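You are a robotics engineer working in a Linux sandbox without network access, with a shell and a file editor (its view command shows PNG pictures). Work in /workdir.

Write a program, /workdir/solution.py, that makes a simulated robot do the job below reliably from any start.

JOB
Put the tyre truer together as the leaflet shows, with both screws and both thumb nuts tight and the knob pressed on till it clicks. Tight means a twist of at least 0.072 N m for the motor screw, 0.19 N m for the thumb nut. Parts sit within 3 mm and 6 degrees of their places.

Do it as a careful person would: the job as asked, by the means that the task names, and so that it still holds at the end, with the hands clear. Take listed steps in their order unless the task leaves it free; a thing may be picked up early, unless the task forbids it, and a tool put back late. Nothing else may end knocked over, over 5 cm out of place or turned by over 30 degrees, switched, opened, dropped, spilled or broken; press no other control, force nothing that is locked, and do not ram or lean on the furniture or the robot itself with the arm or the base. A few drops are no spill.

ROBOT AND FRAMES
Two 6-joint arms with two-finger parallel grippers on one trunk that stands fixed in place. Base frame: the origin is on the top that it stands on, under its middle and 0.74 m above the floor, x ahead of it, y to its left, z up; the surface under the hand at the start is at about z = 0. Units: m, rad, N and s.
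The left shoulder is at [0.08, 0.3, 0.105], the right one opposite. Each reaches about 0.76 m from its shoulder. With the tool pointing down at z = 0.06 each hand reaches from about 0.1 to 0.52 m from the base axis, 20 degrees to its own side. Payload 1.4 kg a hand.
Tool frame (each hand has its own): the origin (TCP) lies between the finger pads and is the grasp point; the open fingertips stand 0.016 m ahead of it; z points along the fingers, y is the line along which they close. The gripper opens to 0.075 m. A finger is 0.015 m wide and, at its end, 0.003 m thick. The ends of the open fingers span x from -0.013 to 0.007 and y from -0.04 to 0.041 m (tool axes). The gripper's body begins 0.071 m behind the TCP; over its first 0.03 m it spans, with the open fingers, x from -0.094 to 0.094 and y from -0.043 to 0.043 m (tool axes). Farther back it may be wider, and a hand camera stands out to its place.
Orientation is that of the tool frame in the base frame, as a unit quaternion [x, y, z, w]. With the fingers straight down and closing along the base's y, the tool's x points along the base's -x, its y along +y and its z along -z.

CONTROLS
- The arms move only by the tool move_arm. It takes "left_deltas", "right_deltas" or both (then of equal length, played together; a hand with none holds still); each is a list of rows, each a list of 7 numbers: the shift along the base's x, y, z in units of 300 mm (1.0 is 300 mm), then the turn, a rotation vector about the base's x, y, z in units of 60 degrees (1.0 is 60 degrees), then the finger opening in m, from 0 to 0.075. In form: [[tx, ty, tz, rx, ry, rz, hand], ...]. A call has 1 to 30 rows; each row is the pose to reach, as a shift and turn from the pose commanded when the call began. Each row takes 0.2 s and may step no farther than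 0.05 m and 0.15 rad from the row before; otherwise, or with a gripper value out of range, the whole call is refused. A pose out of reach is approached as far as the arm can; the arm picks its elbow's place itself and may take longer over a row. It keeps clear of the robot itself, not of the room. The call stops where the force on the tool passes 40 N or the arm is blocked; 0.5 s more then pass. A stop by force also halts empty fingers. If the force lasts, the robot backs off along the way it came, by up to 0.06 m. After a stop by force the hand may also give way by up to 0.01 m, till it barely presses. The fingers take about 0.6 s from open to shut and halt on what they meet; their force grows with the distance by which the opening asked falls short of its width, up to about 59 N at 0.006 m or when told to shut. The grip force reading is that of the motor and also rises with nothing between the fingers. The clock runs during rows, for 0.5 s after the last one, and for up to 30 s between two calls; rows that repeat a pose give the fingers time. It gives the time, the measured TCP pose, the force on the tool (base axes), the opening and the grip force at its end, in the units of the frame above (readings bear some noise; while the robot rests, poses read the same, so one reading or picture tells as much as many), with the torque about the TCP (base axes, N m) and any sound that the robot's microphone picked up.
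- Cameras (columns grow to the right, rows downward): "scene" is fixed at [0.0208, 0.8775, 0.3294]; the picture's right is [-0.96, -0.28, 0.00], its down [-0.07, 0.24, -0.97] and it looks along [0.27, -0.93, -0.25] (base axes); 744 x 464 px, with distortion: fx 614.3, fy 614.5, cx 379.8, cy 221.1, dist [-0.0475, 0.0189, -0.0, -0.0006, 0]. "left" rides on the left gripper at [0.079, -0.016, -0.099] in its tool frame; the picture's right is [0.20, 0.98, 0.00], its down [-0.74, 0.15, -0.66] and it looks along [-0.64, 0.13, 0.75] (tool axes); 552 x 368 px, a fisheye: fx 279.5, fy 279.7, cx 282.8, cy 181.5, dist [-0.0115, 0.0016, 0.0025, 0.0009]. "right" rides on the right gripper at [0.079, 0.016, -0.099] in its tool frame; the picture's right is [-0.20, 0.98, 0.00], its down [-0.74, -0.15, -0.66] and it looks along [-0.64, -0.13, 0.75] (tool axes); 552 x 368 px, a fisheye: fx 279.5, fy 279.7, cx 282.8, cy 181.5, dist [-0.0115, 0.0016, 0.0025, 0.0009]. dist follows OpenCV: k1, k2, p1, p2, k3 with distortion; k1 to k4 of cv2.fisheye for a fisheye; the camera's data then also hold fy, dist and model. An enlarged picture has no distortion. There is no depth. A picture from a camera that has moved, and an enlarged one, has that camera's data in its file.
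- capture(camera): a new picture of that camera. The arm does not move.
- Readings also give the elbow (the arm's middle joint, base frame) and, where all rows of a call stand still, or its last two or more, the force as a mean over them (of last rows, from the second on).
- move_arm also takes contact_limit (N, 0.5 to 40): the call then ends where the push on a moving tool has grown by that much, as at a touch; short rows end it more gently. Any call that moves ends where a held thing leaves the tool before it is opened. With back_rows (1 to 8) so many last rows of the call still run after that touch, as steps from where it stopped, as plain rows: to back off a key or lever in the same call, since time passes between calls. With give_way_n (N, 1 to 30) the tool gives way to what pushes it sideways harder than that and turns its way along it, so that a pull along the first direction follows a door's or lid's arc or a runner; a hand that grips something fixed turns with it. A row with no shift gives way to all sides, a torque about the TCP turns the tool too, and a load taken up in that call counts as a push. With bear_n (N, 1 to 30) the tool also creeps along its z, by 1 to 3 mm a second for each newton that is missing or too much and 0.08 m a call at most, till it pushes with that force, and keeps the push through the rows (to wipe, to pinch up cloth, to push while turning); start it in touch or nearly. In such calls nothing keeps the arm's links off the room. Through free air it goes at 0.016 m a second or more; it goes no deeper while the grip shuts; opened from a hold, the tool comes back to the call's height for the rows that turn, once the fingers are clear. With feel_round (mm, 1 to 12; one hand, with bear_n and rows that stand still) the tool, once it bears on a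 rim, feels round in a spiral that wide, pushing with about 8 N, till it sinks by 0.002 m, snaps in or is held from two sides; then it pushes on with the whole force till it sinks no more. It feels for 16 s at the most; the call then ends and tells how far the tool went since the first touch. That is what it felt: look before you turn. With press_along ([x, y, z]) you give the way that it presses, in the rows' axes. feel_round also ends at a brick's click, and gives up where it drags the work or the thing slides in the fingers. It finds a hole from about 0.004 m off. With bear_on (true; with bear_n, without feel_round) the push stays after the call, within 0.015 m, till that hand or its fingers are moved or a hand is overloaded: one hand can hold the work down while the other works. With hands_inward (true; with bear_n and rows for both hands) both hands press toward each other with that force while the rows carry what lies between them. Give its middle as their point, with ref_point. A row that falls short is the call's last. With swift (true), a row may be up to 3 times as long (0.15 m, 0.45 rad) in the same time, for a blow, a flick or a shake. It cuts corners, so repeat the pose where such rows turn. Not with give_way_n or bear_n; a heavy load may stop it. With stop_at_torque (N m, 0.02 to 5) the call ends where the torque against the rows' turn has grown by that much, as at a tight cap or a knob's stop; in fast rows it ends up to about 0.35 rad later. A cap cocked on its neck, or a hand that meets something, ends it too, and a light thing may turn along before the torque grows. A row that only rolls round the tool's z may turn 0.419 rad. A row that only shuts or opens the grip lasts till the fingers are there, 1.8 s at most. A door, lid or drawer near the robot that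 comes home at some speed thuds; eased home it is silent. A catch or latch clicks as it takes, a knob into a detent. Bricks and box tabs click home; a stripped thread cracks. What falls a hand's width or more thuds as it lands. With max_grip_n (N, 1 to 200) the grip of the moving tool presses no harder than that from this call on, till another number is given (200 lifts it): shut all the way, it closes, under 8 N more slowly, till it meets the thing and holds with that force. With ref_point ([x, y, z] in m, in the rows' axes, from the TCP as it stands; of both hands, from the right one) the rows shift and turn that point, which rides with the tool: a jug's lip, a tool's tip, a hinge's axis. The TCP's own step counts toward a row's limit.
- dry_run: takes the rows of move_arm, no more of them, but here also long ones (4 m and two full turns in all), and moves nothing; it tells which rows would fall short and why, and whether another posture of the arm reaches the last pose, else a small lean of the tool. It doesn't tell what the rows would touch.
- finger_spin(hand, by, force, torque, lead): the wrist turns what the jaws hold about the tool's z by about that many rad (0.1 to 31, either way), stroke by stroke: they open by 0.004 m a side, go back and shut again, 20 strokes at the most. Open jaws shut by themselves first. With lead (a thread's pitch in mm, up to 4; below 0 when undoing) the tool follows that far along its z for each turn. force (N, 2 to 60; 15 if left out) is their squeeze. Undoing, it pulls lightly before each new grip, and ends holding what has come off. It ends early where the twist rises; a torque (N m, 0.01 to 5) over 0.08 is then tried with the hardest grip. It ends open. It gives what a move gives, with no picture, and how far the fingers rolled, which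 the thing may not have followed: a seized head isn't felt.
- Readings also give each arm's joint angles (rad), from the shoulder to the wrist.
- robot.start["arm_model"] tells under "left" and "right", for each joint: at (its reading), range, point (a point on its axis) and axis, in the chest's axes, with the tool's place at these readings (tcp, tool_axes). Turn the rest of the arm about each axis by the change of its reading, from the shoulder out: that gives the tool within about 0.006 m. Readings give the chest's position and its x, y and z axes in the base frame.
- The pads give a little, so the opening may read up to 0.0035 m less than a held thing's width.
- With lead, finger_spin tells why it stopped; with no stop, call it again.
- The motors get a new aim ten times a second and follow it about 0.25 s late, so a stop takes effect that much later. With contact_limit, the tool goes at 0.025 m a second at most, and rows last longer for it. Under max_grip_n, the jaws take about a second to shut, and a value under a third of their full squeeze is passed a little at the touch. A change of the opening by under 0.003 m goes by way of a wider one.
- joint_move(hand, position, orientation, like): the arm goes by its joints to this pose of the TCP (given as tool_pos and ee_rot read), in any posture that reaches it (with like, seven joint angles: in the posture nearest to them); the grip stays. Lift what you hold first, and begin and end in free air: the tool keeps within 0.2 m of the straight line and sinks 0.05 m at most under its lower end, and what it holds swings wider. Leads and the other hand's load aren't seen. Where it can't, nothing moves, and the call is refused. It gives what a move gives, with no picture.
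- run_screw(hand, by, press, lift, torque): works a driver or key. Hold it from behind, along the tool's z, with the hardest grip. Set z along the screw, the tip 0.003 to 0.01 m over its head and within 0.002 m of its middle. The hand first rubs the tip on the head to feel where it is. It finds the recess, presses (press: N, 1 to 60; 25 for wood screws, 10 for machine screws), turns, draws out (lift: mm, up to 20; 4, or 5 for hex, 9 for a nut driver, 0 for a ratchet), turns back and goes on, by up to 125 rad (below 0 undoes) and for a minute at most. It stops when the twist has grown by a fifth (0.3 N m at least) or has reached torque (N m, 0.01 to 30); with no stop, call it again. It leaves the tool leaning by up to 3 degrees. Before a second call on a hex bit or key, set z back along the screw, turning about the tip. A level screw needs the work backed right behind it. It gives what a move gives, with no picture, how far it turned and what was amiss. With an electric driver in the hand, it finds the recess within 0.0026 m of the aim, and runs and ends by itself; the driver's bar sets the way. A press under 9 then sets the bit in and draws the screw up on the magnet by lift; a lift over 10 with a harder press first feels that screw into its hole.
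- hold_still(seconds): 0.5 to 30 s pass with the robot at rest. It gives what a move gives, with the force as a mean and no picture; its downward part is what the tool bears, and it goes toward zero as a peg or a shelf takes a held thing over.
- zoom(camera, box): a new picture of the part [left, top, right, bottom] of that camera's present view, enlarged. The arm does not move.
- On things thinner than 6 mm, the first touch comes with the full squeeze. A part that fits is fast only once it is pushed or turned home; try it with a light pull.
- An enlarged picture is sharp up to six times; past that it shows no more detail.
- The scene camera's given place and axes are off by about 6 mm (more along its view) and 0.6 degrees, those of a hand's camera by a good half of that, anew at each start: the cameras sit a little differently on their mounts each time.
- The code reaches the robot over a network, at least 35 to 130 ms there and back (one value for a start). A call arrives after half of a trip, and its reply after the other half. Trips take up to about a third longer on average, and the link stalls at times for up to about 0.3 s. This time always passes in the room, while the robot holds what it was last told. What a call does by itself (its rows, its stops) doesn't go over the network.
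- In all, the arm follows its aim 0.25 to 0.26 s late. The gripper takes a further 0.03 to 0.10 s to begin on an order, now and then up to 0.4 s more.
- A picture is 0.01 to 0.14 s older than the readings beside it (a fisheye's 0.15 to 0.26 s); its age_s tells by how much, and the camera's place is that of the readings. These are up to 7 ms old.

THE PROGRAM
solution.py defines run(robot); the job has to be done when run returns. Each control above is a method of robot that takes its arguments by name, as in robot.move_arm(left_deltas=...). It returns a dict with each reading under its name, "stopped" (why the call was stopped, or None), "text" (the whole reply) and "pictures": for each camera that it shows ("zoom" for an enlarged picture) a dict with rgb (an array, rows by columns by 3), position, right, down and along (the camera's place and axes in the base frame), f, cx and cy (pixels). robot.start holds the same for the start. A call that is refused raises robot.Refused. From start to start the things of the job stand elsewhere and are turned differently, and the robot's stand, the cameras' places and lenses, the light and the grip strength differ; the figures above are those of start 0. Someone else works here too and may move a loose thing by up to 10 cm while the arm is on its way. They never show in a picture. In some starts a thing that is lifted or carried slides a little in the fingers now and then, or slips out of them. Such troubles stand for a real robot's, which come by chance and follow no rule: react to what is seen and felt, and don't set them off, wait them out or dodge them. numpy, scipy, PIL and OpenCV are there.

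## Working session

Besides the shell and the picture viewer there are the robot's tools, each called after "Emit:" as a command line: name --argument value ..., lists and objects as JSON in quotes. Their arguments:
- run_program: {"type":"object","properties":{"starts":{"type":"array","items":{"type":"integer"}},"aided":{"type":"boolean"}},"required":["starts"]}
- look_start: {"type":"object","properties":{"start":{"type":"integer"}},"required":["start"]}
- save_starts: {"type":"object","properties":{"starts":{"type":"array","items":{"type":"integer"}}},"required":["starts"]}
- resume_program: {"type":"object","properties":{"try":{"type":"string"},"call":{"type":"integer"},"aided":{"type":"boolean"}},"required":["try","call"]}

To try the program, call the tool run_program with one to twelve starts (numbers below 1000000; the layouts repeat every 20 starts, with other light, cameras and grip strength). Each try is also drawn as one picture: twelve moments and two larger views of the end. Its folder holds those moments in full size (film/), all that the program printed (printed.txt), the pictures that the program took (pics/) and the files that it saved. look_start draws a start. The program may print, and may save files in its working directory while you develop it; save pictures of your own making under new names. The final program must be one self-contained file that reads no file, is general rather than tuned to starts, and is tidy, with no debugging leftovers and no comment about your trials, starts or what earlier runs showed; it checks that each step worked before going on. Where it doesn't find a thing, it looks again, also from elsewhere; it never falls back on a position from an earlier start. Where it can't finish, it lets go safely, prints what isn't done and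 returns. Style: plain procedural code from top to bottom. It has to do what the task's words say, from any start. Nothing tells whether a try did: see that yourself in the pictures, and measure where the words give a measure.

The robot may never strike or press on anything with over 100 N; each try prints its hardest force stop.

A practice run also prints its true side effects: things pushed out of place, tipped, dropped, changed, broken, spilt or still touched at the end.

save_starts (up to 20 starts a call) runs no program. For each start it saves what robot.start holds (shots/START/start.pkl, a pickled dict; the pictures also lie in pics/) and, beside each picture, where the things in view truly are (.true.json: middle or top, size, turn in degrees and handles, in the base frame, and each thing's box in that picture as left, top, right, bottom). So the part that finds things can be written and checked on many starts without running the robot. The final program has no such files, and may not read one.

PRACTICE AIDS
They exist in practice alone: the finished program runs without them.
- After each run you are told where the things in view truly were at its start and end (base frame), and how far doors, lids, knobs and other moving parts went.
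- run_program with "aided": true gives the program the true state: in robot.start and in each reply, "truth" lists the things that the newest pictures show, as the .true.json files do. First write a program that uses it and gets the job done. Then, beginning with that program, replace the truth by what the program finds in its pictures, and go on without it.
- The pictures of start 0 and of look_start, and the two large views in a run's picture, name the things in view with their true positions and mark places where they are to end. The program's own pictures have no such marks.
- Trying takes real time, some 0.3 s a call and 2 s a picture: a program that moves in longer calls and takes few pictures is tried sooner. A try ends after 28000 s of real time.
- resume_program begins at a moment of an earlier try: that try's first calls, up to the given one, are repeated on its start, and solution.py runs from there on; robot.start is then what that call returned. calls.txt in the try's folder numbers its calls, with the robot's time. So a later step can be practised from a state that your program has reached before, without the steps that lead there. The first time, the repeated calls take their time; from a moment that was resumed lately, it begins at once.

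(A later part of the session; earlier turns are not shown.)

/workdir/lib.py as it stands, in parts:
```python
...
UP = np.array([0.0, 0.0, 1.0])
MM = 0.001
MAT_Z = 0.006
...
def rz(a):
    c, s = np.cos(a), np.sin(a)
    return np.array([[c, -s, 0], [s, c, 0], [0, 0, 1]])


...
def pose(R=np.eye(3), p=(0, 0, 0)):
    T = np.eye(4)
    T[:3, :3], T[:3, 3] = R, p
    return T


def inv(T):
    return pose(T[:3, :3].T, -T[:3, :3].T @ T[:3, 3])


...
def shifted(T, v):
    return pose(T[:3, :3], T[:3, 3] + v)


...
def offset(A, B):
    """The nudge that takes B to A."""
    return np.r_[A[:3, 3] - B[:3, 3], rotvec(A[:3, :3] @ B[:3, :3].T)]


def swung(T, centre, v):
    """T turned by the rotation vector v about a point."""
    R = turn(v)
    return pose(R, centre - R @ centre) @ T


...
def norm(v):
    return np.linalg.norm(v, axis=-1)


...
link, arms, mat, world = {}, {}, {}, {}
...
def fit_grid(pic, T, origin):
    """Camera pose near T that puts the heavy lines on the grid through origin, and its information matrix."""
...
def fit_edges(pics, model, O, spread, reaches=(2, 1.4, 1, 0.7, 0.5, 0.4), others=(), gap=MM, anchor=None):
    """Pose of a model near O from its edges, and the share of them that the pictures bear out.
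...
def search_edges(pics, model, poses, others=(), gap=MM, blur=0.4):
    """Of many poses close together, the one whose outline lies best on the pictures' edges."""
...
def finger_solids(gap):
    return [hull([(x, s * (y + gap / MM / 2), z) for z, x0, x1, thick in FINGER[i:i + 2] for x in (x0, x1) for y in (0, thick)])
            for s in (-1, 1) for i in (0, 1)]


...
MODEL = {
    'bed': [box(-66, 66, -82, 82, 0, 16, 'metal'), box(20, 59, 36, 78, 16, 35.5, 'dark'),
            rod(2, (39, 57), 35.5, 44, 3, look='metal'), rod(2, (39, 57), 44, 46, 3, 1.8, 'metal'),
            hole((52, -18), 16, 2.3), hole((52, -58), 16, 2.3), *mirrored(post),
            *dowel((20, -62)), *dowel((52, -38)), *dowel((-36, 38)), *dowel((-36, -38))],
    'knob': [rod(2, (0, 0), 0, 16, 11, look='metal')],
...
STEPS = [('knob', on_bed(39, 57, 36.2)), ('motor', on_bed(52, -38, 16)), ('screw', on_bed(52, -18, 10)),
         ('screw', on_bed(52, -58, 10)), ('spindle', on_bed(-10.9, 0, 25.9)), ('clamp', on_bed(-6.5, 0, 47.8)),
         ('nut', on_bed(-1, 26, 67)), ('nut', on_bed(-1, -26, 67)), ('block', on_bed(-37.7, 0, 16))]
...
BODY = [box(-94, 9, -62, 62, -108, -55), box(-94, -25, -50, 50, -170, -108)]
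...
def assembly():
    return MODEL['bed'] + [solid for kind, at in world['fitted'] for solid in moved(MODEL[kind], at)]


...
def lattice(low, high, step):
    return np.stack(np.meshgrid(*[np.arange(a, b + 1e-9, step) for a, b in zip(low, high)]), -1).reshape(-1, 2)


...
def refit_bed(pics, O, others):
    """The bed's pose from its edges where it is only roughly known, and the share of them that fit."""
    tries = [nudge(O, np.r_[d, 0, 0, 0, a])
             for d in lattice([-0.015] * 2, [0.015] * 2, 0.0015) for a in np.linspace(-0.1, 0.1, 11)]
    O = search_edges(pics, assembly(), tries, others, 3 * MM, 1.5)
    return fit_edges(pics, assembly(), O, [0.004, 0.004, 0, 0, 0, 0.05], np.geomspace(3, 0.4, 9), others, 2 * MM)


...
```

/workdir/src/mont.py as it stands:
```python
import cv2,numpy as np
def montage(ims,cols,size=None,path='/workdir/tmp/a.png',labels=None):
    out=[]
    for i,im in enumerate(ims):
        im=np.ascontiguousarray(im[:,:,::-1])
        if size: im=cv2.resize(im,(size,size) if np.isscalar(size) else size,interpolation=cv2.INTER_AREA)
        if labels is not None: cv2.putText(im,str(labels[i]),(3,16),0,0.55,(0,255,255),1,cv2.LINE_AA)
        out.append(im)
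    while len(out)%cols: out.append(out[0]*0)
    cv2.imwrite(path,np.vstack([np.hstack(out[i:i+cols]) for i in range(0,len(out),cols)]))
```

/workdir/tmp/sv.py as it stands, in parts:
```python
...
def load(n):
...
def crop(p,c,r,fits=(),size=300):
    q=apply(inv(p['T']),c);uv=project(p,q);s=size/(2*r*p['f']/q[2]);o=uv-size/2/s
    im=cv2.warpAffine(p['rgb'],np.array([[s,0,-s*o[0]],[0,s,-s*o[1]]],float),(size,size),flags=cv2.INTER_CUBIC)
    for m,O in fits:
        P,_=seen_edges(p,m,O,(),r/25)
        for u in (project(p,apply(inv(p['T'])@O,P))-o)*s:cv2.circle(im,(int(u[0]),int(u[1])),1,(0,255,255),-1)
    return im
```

View /workdir/tmp/a.png

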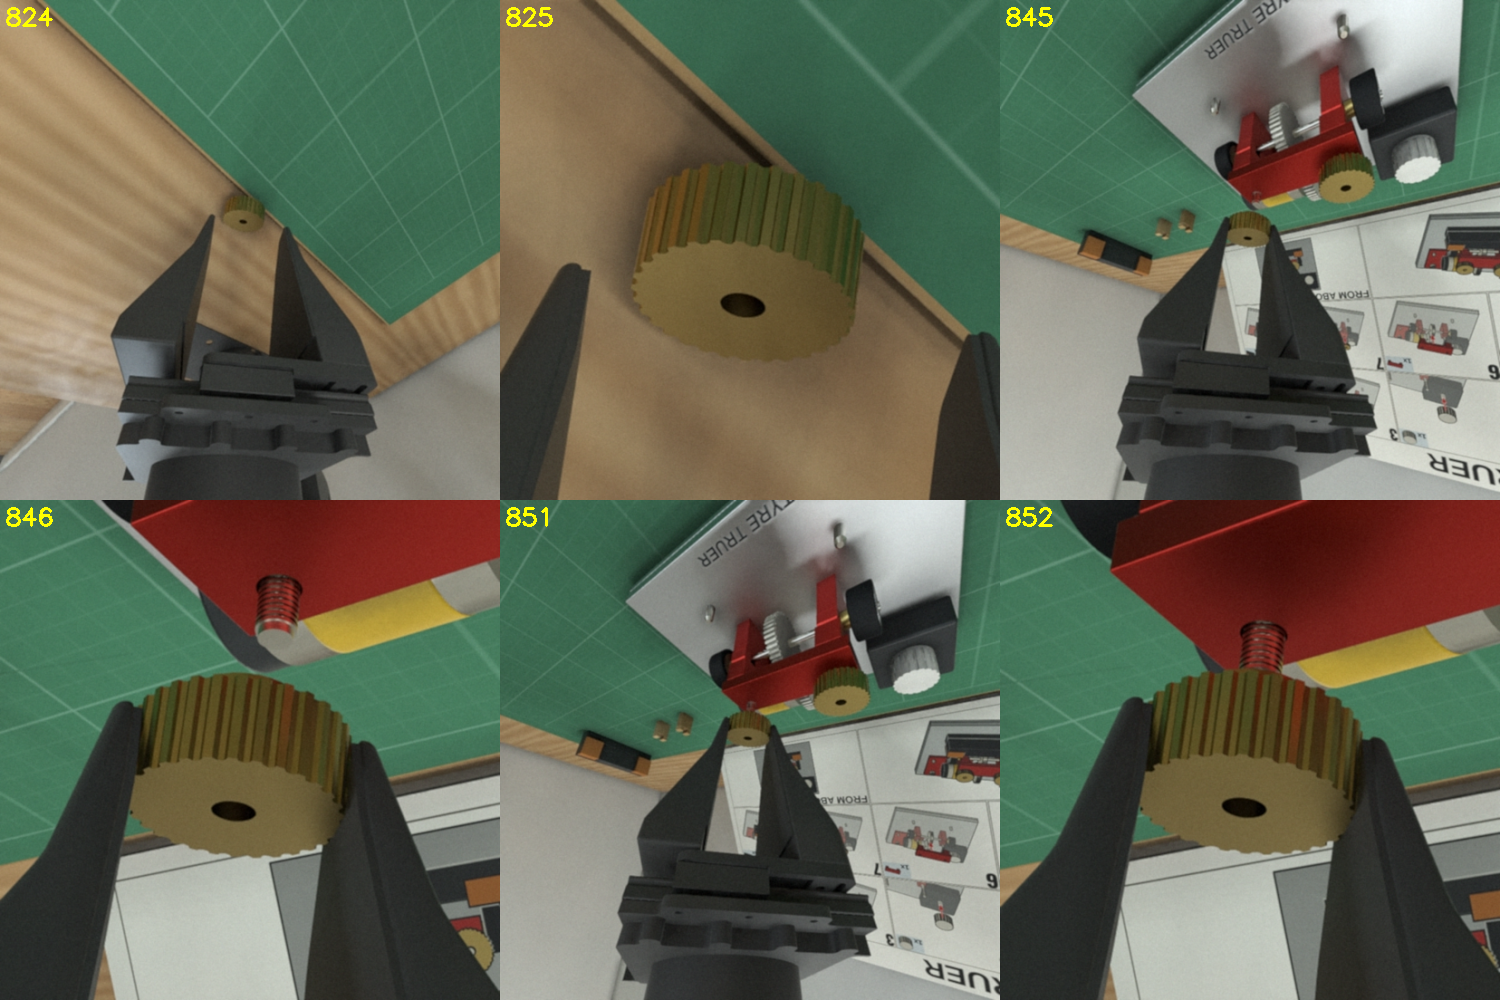

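```bash
cd /workdir/tmp; cat > an148.py <<'E'
from sv import *
import glob,os
s=pickle.load(open('/workdir/data/sv/state0.pkl','rb'));arms.update(s['arms']);mat.update(s['mat'])
run,bedxy,ids,h=sys.argv[1],eval(sys.argv[2]),eval(sys.argv[3]),'right'
world.update(board=None,bed=None,fitted=list(STEPS[:7]),loose=[])
def rd(n):
    j=json.load(open(f'/workdir/runs/{run}/pics/{n}_zoom.json'));u,_,v=np.linalg.svd(np.array([j['right'],j['down'],j['along']]).T)
    return dict(rgb=cv2.imread(f'/workdir/runs/{run}/pics/{n}_zoom.png')[...,::-1].copy(),f=j['f'],cx=j['cx'],cy=j['cy'],T=pose(u@v,j['position']),hand=h,fingers=[])
origin=np.array(bedxy[2:4]); bed=pose(rz(np.radians(bedxy[4])),[*bedxy[:2],MAT_Z]); ims=[]; D=None
for n in ids:
    w,z=rd(n-1),rd(n); T0=w['T'] if D is None else D@w['T']
    f=fit_grid(w,T0,origin)
    T=f[0] if f else T0; D=T@inv(w['T']); w['T']=T; z['T']=D@z['T']
    # nut, free fit
    d=z['T'][:3,:3]@np.r_[(np.array([265,290])-[z['cx'],z['cy']])/z['f'],1]; d/=norm(d); best=(None,0)
    for r in (0.125,0.135,0.145):
        O=pose(p=z['T'][:3,3]+d*r-[0,0,0.009])
        O=search_edges([z],MODEL['nut'],[swung(shifted(O,z['T'][:3,:3]@[*q,0]),O[:3,3]+[0,0,.009],z['T'][:3,0]*a) for q in lattice([-.004]*2,[.004]*2,.0004) for a in np.linspace(-.3,.3,7)],(),.6*MM,.3)
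        best=max(best,fit_edges([z],MODEL['nut'],O,[.01]*3+[.2,.2,.01],np.geomspace(1.5,.4,12),(),.57*MM),key=lambda f:f[1])
    O=best[0]; oth=[(MODEL['nut'],O),(BODY+finger_solids(0.024),T@inv(arms[h]['mount']))]
    if n==ids[0]: bed,sh=refit_bed([w,z],bed,oth)
    bed,sh=fit_edges([w,z],assembly(),bed,[.003,.003,0,0,0,.03],np.geomspace(2,.4,6),oth,1.5*MM)
    rim=shifted(bed@STEPS[7][1],UP*0.007)
    print(n,bool(f),'bed',offset(bed,np.eye(4))[[0,1,5]]*1e3,round(sh,2),'nut-rim',(O[:3,3]-rim[:3,3])*1e3,'axis',O[:3,2],round(best[1],2),'range',round(norm(O[:3,3]-T[:3,3])*1e3,1),'ray',(O[:3,3]-T[:3,3])/norm(O[:3,3]-T[:3,3]),'cam',(T[:3,3]-bed[:3,3])*1e3)
    ims.append(crop(z,O[:3,3],.025,[(MODEL['nut'],O),(assembly(),bed)],375))
while len(ims)%4: ims.append(ims[0]*0)
cv2.imwrite('a.png',np.vstack([np.hstack(ims[i:i+4]) for i in range(0,len(ims),4)])[...,::-1])
E
python an148.py 051_start148 '(0.379,0.026,0.37,0.025,0)' '[846,852,856,859,862,865,868,871,874,877]'
```

```text
846 True bed [380.54  17.02 -59.14] 0.19 nut-rim [ -1.07 -42.86   9.  ] axis [-0.   -0.02  1.  ] 0.78 range 150.2 ray [ 0.68 -0.51 -0.52] cam [-106.17    8.42  161.09]
852 True bed [380.28  16.72 -53.99] 0.17 nut-rim [  0.25 -40.08   1.78] axis [0.   0.01 1.  ] 0.79 range 150.0 ray [ 0.69 -0.52 -0.51] cam [-104.92   12.43  151.83]
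856 True bed [380.23  16.52 -51.93] 0.2 nut-rim [  0.78 -41.59   0.63] axis [0.   0.01 1.  ] 0.79 range 149.9 ray [ 0.68 -0.53 -0.5 ] cam [-103.49   12.49  149.97]
859 True bed [380.3   16.34 -53.29] 0.18 nut-rim [  0.31 -39.91  -0.73] axis [-0.  0.  1.] 0.79 range 149.9 ray [ 0.68 -0.53 -0.51] cam [-104.23   13.16  149.34]
862 True bed [380.21  16.45 -49.13] 0.17 nut-rim [  1.69 -40.81   0.92] axis [-0.    0.01  1.  ] 0.78 range 149.9 ray [ 0.68 -0.53 -0.5 ] cam [-103.19   12.43  150.34]
865 True bed [380.37  16.23 -51.47] 0.19 nut-rim [ -1.69 -36.31  -0.05] axis [-0.   -0.01  1.  ] 0.8 range 149.9 ray [ 0.68 -0.52 -0.51] cam [-106.55   15.45  150.92]
868 True bed [380.08  16.32 -45.72] 0.19 nut-rim [ -1.08 -38.28   0.31] axis [ 0.01 -0.    1.  ] 0.8 range 149.8 ray [ 0.68 -0.52 -0.52] cam [-105.02   13.46  152.11]
871 True bed [379.9   16.34 -42.51] 0.19 nut-rim [  1.23 -39.87   1.9 ] axis [0.01 0.   1.  ] 0.8 range 149.7 ray [ 0.68 -0.52 -0.52] cam [-102.36   12.69  153.09]
874 True bed [380.2   16.13 -49.33] 0.18 nut-rim [ -3.43 -36.64   0.22] axis [ 0. -0.  1.] 0.76 range 149.5 ray [ 0.68 -0.52 -0.52] cam [-107.21   15.36  151.59]
877 True bed [380.33  16.   -51.77] 0.18 nut-rim [ -3.46 -36.54   0.21] axis [ 0. -0.  1.] 0.78 range 149.6 ray [ 0.68 -0.52 -0.52] cam [-107.34   15.52  151.59]
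```

View /workdir/tmp/a.png

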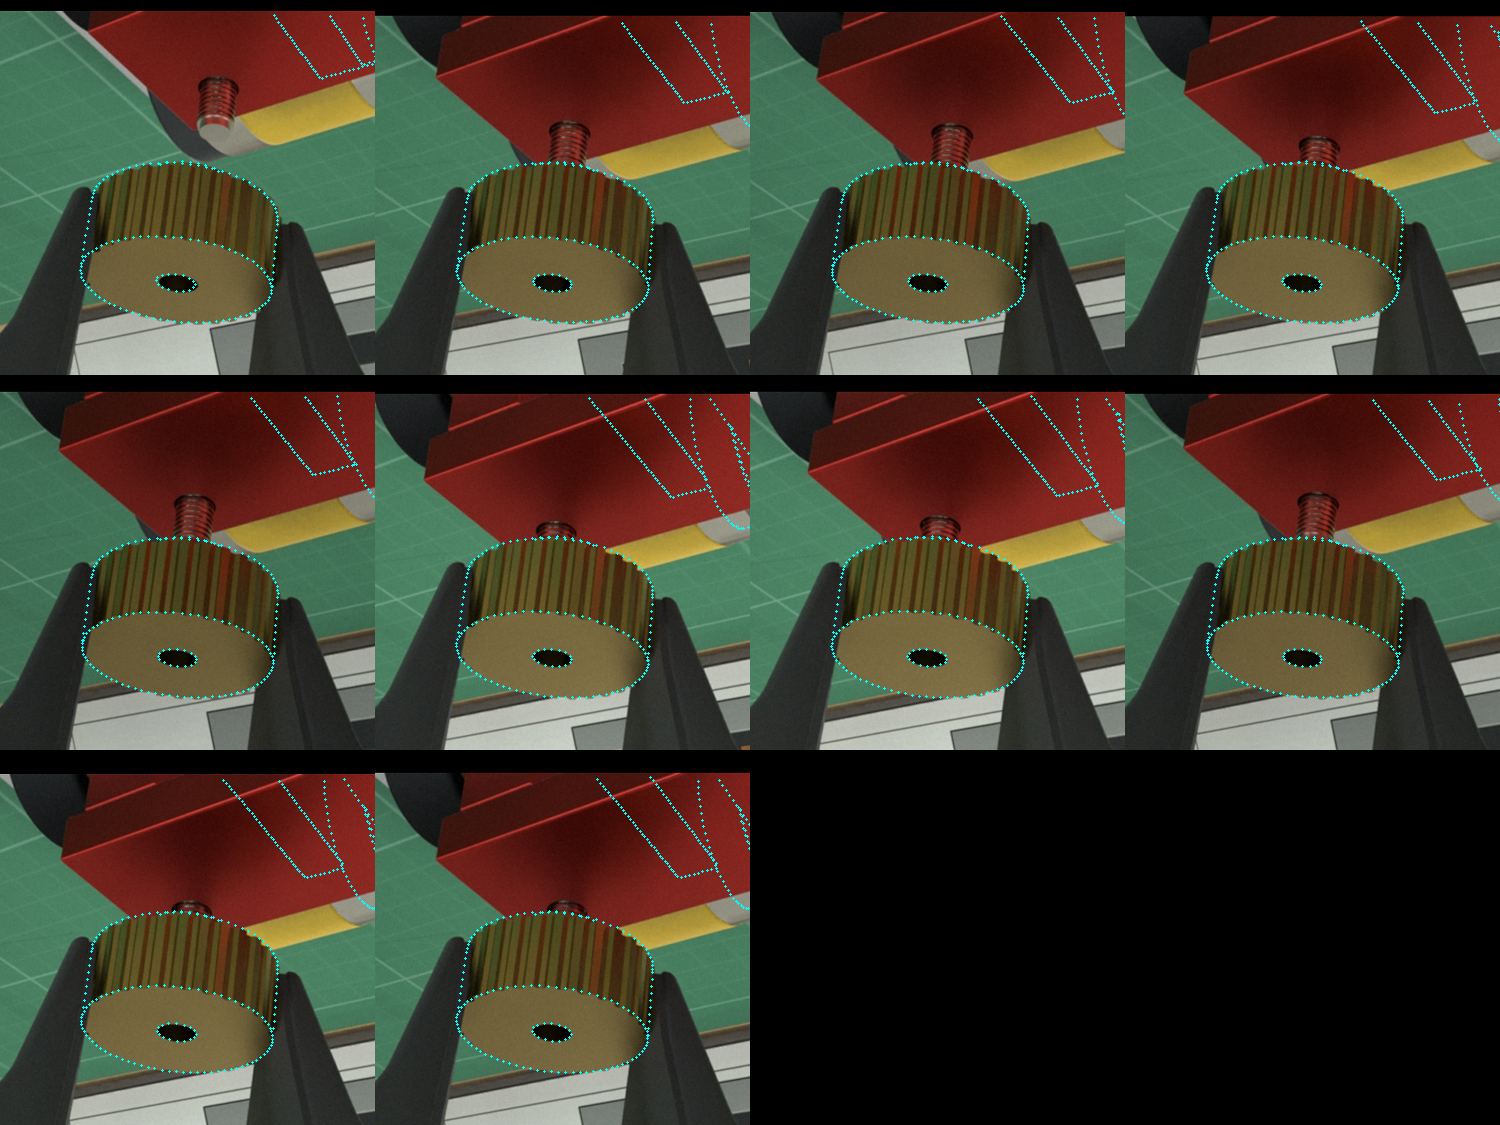

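```bash
cd /workdir/tmp; python an148.py 051_start148 '(0.379,-0.024,0.37,0.025,0)' '[846,852,856,859,862,865,868,871,874,877]'; cp a.png b.png; for y in -0.076 -0.126; do python an148.py 051_start133 "(0.326,$y,0.32,-0.075,0)" '[720,727,730,733,736,739,742,745,748,751,754,757]' | cut -c1-150; done
```

```text
846 True bed [379.34 -23.31   3.04] 0.72 nut-rim [-1.49 -2.42  9.  ] axis [-0.   -0.02  1.  ] 0.78 range 150.2 ray [ 0.68 -0.51 -0.52] cam [-104.97   48.75  161.09]
852 True bed [379.34 -23.36   1.66] 0.7 nut-rim [-0.26  0.1   1.78] axis [0.   0.01 1.  ] 0.79 range 150.0 ray [ 0.69 -0.52 -0.51] cam [-103.98   52.51  151.83]
856 True bed [379.37 -23.45   2.42] 0.7 nut-rim [ 0.23 -1.52  0.63] axis [0.   0.01 1.  ] 0.79 range 149.9 ray [ 0.68 -0.53 -0.5 ] cam [-102.63   52.47  149.97]
859 True bed [379.34 -23.37   1.37] 0.73 nut-rim [-0.15 -0.11 -0.73] axis [-0.  0.  1.] 0.79 range 149.9 ray [ 0.68 -0.53 -0.51] cam [-103.27   52.87  149.34]
862 True bed [379.42 -23.33   2.42] 0.7 nut-rim [ 1.14 -0.94  0.92] axis [-0.    0.01  1.  ] 0.78 range 149.9 ray [ 0.68 -0.53 -0.5 ] cam [-102.4    52.21  150.34]
865 True bed [379.48 -23.38   2.37] 0.71 nut-rim [-2.2   3.39 -0.05] axis [-0.   -0.01  1.  ] 0.8 range 149.9 ray [ 0.68 -0.52 -0.51] cam [-105.66   55.07  150.92]
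868 True bed [379.49 -23.4    1.75] 0.63 nut-rim [-1.72  1.52  0.31] axis [ 0.01 -0.    1.  ] 0.8 range 149.8 ray [ 0.68 -0.52 -0.52] cam [-104.42   53.19  152.11]
871 True bed [379.44 -23.33   2.16] 0.7 nut-rim [ 0.53 -0.13  1.9 ] axis [0.01 0.   1.  ] 0.8 range 149.7 ray [ 0.68 -0.52 -0.52] cam [-101.9    52.36  153.09]
874 True bed [379.42 -23.35   2.67] 0.7 nut-rim [-4.01  2.93  0.22] axis [ 0. -0.  1.] 0.76 range 149.5 ray [ 0.68 -0.52 -0.52] cam [-106.43   54.84  151.59]
877 True bed [379.44 -23.36   2.94] 0.71 nut-rim [-3.99  2.91  0.21] axis [ 0. -0.  1.] 0.78 range 149.6 ray [ 0.68 -0.52 -0.52] cam [-106.45   54.88  151.59]
720 True bed [326.83 -73.5  -14.54] 0.74 nut-rim [ 0.6 -0.5 13.6] axis [ 0. -0.  1.] 0.79 range 145.8 ray [ 0.84  0.36 -0.42] cam [-122.62  -78.68  14
727 True bed [326.88 -73.73 -13.99] 0.73 nut-rim [ 0.58 -0.28  6.16] axis [ 0.   -0.01  1.  ] 0.81 range 145.8 ray [ 0.85  0.34 -0.41] cam [-124.03  -
730 True bed [326.76 -73.78 -12.84] 0.74 nut-rim [2.91 3.07 0.06] axis [-0.01 -0.01  1.  ] 0.81 range 145.8 ray [ 0.85  0.34 -0.4 ] cam [-122.75  -72.
733 True bed [326.4  -74.25 -17.56] 0.73 nut-rim [ 2.16 -0.59  0.02] axis [-0.   -0.01  1.  ] 0.81 range 145.9 ray [ 0.85  0.33 -0.41] cam [-123.37  -
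736 True bed [325.79 -74.59 -22.56] 0.72 nut-rim [1.29 1.59 0.17] axis [-0.01 -0.01  1.  ] 0.85 range 145.7 ray [ 0.85  0.33 -0.41] cam [-124.43  -72.
739 True bed [325.75 -74.57 -23.75] 0.75 nut-rim [-2.34 -0.38  0.02] axis [ 0.01 -0.01  1.  ] 0.79 range 145.9 ray [ 0.85  0.32 -0.42] cam [-127.75  -
742 True bed [325.33 -74.97 -27.31] 0.73 nut-rim [1.05 0.9  0.12] axis [-0.01 -0.    1.  ] 0.83 range 145.7 ray [ 0.85  0.32 -0.41] cam [-124.94  -71.
745 True bed [325.13 -75.42 -29.14] 0.74 nut-rim [0.91 2.01 0.55] axis [-0.   -0.01  1.  ] 0.83 range 145.9 ray [ 0.85  0.32 -0.42] cam [-125.11  -70.
748 True bed [325.1  -75.46 -29.39] 0.73 nut-rim [-0.46 -2.94  0.08] axis [0.01 0.   1.  ] 0.8 range 145.8 ray [ 0.85  0.31 -0.43] cam [-126.01  -73.9
751 True bed [325.03 -75.38 -30.08] 0.75 nut-rim [-1.2  -1.55 -0.  ] axis [0.01 0.01 1.  ] 0.79 range 146.0 ray [ 0.85  0.31 -0.43] cam [-126.85  -72.
754 True bed [324.93 -75.66 -30.83] 0.73 nut-rim [1.1  1.68 0.  ] axis [ 0.   -0.01  1.  ] 0.85 range 146.0 ray [ 0.85  0.32 -0.42] cam [-124.88  -70.
757 True bed [324.6  -76.17 -34.83] 0.72 nut-rim [1.94 1.68 0.16] axis [-0.01 -0.01  1.  ] 0.85 range 145.9 ray [ 0.86  0.31 -0.41] cam [-124.83  -69.
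720 True bed [ 330.75 -112.66   48.25] 0.15 nut-rim [-4.95 38.69 13.6 ] axis [ 0. -0.  1.] 0.79 range 145.8 ray [ 0.84  0.36 -0.42] cam [-126.54  -39.
727 True bed [ 329.67 -113.22   34.75] 0.16 nut-rim [-3.47 39.24  6.16] axis [ 0.   -0.01  1.  ] 0.81 range 145.8 ray [ 0.85  0.34 -0.41] cam [-126.81
730 True bed [ 329.99 -112.83   39.54] 0.16 nut-rim [-1.69 42.16  0.06] axis [-0.01 -0.01  1.  ] 0.81 range 145.8 ray [ 0.85  0.34 -0.4 ] cam [-125.98
733 True bed [ 330.67 -112.75   51.4 ] 0.15 nut-rim [-3.9  37.95  0.02] axis [-0.   -0.01  1.  ] 0.81 range 145.9 ray [ 0.85  0.33 -0.41] cam [-127.65
736 True bed [ 330.59 -112.92   53.74] 0.16 nut-rim [-5.5  39.96  0.17] axis [-0.01 -0.01  1.  ] 0.85 range 145.7 ray [ 0.85  0.33 -0.41] cam [-129.23
739 True bed [ 330.77 -112.88   58.13] 0.15 nut-rim [-9.48 37.98  0.02] axis [ 0.01 -0.01  1.  ] 0.79 range 145.9 ray [ 0.85  0.32 -0.42] cam [-132.77
742 True bed [ 330.83 -112.91   62.03] 0.16 nut-rim [-6.78 38.9   0.12] axis [-0.01 -0.    1.  ] 0.83 range 145.7 ray [ 0.85  0.32 -0.41] cam [-130.44
745 True bed [ 331.24 -112.88   72.78] 0.16 nut-rim [-7.85 39.51  0.55] axis [-0.   -0.01  1.  ] 0.83 range 145.9 ray [ 0.85  0.32 -0.42] cam [-131.23
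748 True bed [ 331.64 -112.54   79.49] 0.14 nut-rim [-9.83 34.18  0.08] axis [0.01 0.   1.  ] 0.8 range 145.8 ray [ 0.85  0.31 -0.43] cam [-132.55  -3
751 True bed [ 331.9  -112.26   88.42] 0.14 nut-rim [-11.14  35.36  -0.  ] axis [0.01 0.01 1.  ] 0.79 range 146.0 ray [ 0.85  0.31 -0.43] cam [-133.72
754 True bed [ 332.03 -112.3    98.9 ] 0.17 nut-rim [-9.37 38.34  0.  ] axis [ 0.   -0.01  1.  ] 0.85 range 146.0 ray [ 0.85  0.32 -0.42] cam [-131.98
757 True bed [ 331.9  -112.59   99.6 ] 0.16 nut-rim [-8.85 38.12  0.16] axis [-0.01 -0.01  1.  ] 0.85 range 145.9 ray [ 0.86  0.31 -0.41] cam [-132.13
```

```bash
cd /workdir && cmp solution.py tmp/final_051.py && echo same && wc -l solution.py mod/* && ls | head -50
```

```text
same
  1942 solution.py
   139 mod/a_geom.py
   348 mod/b_see.py
   242 mod/c_arm.py
    74 mod/d_parts.py
   266 mod/e_find.py
   216 mod/f_plan.py
   138 mod/g_move.py
   554 mod/h_work.py
  3919 total
build.py
data
exp
final.py
lib.py
mod
mod_v1
mod_v2
mod_v3
mod_v4
mod_v5
mod_v6
mod_v7
mod_v8
mod_v9
pics
runs
shots
solution.py
src
start0
tmp
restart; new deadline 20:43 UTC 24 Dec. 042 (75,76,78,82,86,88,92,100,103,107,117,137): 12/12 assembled
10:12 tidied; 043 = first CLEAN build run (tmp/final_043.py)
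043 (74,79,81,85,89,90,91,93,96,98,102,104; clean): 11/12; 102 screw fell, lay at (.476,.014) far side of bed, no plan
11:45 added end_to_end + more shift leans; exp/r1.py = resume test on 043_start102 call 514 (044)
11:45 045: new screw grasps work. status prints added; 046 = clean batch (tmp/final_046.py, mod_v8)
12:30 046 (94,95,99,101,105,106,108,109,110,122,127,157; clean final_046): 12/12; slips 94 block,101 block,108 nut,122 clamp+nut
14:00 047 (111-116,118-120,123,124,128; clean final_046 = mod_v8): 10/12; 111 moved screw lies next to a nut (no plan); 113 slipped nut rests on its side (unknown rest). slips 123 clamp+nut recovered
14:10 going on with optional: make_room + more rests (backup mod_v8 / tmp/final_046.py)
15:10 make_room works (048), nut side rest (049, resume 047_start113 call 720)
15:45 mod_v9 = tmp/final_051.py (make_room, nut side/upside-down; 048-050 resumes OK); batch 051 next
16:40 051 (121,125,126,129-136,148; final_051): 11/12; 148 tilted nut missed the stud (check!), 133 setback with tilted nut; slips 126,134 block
```

```bash
cd /workdir && grep -n "^def " solution.py
```

```text
25:def rx(a):
30:def ry(a):
35:def rz(a):
40:def turn(v):
44:def rotvec(R):
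48:def pose(R=np.eye(3), p=(0, 0, 0)):
54:def inv(T):
58:def apply(T, P):
62:def shifted(T, v):
66:def nudge(T, d):
71:def offset(A, B):
76:def swung(T, centre, v):
82:def tilt(T):
86:def norm(v):
90:def shoulder(hand):
94:def chain(hand, a):
105:def fk(hand, a):
109:def ik(hand, T):
126:def hand_pose(p, yaw=0.0, lean=0.0, toward=0.0):
131:def outward(hand, T):
137:def sideways(hand, T):
149:def project(pic, P):
154:def tool_of(pic):
158:def sample(img, uv):
163:def inside(pic, uv, margin=3):
167:def mat_mask(pic):
173:def top_view(pic, img, T, corner, size, res, z=MAT_Z):
182:def grid_points(pic, T):
202:def fit_grid(pic, T, origin):
239:def box(x0, x1, y0, y1, z0, z1, look=''):
243:def rod(axis, at, a0, a1, r0, r1=None, look=''):
249:def hole(at, z, r, facing=1):
253:def line(a, b):
257:def hull(points):
263:def moved(model, T):
280:def corners(solid):
291:def span(model):
295:def distance(solid, P):
310:def paint(img, pic, model, O, value, grow=0.0):
321:def spaced(length, gap, least=1):
326:def outline(solid, eye, gap):
367:def entry(solid, eye, D, grow=0.0):
389:def hidden(model, O, eye, P, grow):
398:def seen_edges(pic, model, O, others, gap):
411:def image_normals(pic, P, tangent):
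417:def tone(pic):
423:def find_edges(pic, uv, normal, reach):
439:def fit_edges(pics, model, O, spread, reaches=(2, 1.4, 1, 0.7, 0.5, 0.4), others=(), gap=MM, anchor=None):
471:def search_edges(pics, model, poses, others=(), gap=MM, blur=0.4):
507:def connect(robot):
520:def reading(hand, name):
524:def read_pose(hand):
528:def gravity_load(hand, a):
536:def arm_errors(hand):
543:def true_pose(hand, a):
557:def angles_for(hand, T):
564:def spare(hand, T):
574:def read_angles(hand):
582:def tool_pose(hand):
592:def solve_errors():
604:def learn(hand, T, H):
622:def finger_solids(gap):
627:def place_picture(pic, hand):
633:def zoom(hand, centre, half):
645:def look_at(hand, p, radius):
650:def fix(hand):
666:def fingertip_offset(hand):
679:def play(hand, aims, jaws=None, **options):
695:def between(A, B, step=0.045, angle=0.14):
702:def within_reach(hand, T):
712:def glide(hand, stops, jaws=None, step=0.045, **options):
718:def command(hand, T):
726:def set_jaws(hand, jaws, rows=3, **options):
732:def mirrored(make):
736:def dowel(at):
740:def post(s):
746:def wheel(s):
790:def rests(kind):
794:def on_bed(x, y, z, degrees=-90):
816:def credit(expected, seen):
826:def own_hand(pic):
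833:def shades(pic):
851:def board_centre(pics):
860:def off_board(P):
864:def ground(P):
868:def assembly():
872:def model_of(kind):
876:def scene(without=None):
884:def standing(model, R):
890:def template(model, rest):
908:def view_weight(pic, P):
916:def agreement(views, P, table, R, places):
935:def uncovered(pics, others):
944:def lattice(low, high, step):
948:def guesses(model, rest, views, low, high, count):
972:def shell(model, gap=0.003):
987:def grounded(model, O):
993:def obstacles(others):
999:def room(P, near, most=0.02):
1009:def lies_flat(kind, O, others):
1016:def best_views(pics, p, count):
1024:def untwisted(kind, O, like):
1032:def refit_bed(pics, O, others):
1040:def refit(kind, pics, O, others, either_way=True):
1059:def find(kind, R, pics, low, high, others):
1077:def pinch(at, yaw, lean, depth, aside=0.0):
1082:def grasp(width, at, depth, yaws, leans, cost=0.0, aside=0.0, use='fit'):
1091:def end_to_end(yaw):
1123:def finger_points(stations, gap):
1139:def hand_points(opening):
1143:def clearance(clouds, T, near, most=0.008):
1151:def effort(hand, T, opening, lift, near):
1166:def in_sight(hand, T, kind, O):
1173:def grasp_effort(hand, kind, O, G, opening, lift, near):
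1178:def ways(kind, *uses):
1182:def options(kind, O, slack, lift, near, among):
1204:def resting_places(kind, R, yaws, near):
1219:def handiest(found):
1223:def by_way_of_mat(kind, R, takes, onward, near):
1240:def plan(part, seat):
1264:def plan_strokes(kind, seat, near):
1288:def raised(hand, T, z):
1301:def column(hand, T, z):
1307:def past_shoulder(hand, T):
1313:def bulk(hand, jaws):
1321:def surroundings(hand):
1326:def travel(hand, B, jaws=None, least=0.0):
1351:def holds(hand, width):
1355:def check_load(hand):
1363:def leaning(hand, x, y, z, yaw):
1369:def park(hand):
1375:def use(hand):
1379:def hover_over(hand, T, jaws=None):
1392:def come_down(hand, T, lift):
1407:def correct(hand, T, gain):
1415:def line_up(hand, T, lift=0.008):
1430:def tour(hand, views, z, measure_tips=False):
1450:def first_look():
1467:def work_area():
1472:def spot_things(pics, least, fallen):
1492:def missing(kind):
1496:def search_all(pics, fallen=False):
1509:def middle_of(kind, O):
1516:def close_up(hand, kind, O):
1522:def follow_bed(pics, others, reach=3):
1535:def look_again(hand, part, any_way=False):
1551:def look_in_hand(pic, load):
1573:def take(hand, part, width, G, opening):
1605:def let_go(hand, slack):
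1613:def set_down(hand, S):
1630:def study(hand, load):
1640:def clicked():
1644:def put_in(hand, at):
1695:def find_on_pins(pic, kind, at, low, high):
1710:def height_over_seat(hand, part, at, low, high):
1731:def twist(hand):
1735:def draw_tight(hand, aims, width, needed, enough):
1748:def swing_back(hand, arc, lift):
1759:def tighten(part, at):
1817:def make_room(part):
1835:def carry(part, at):
1854:def is_seated(part, at):
1862:def fit(kind, at):
1879:def put_aside(hand):
1891:def free_hands():
1902:def start_afresh(at):
1916:def do_step(kind, at):
1930:def run(robot):
```

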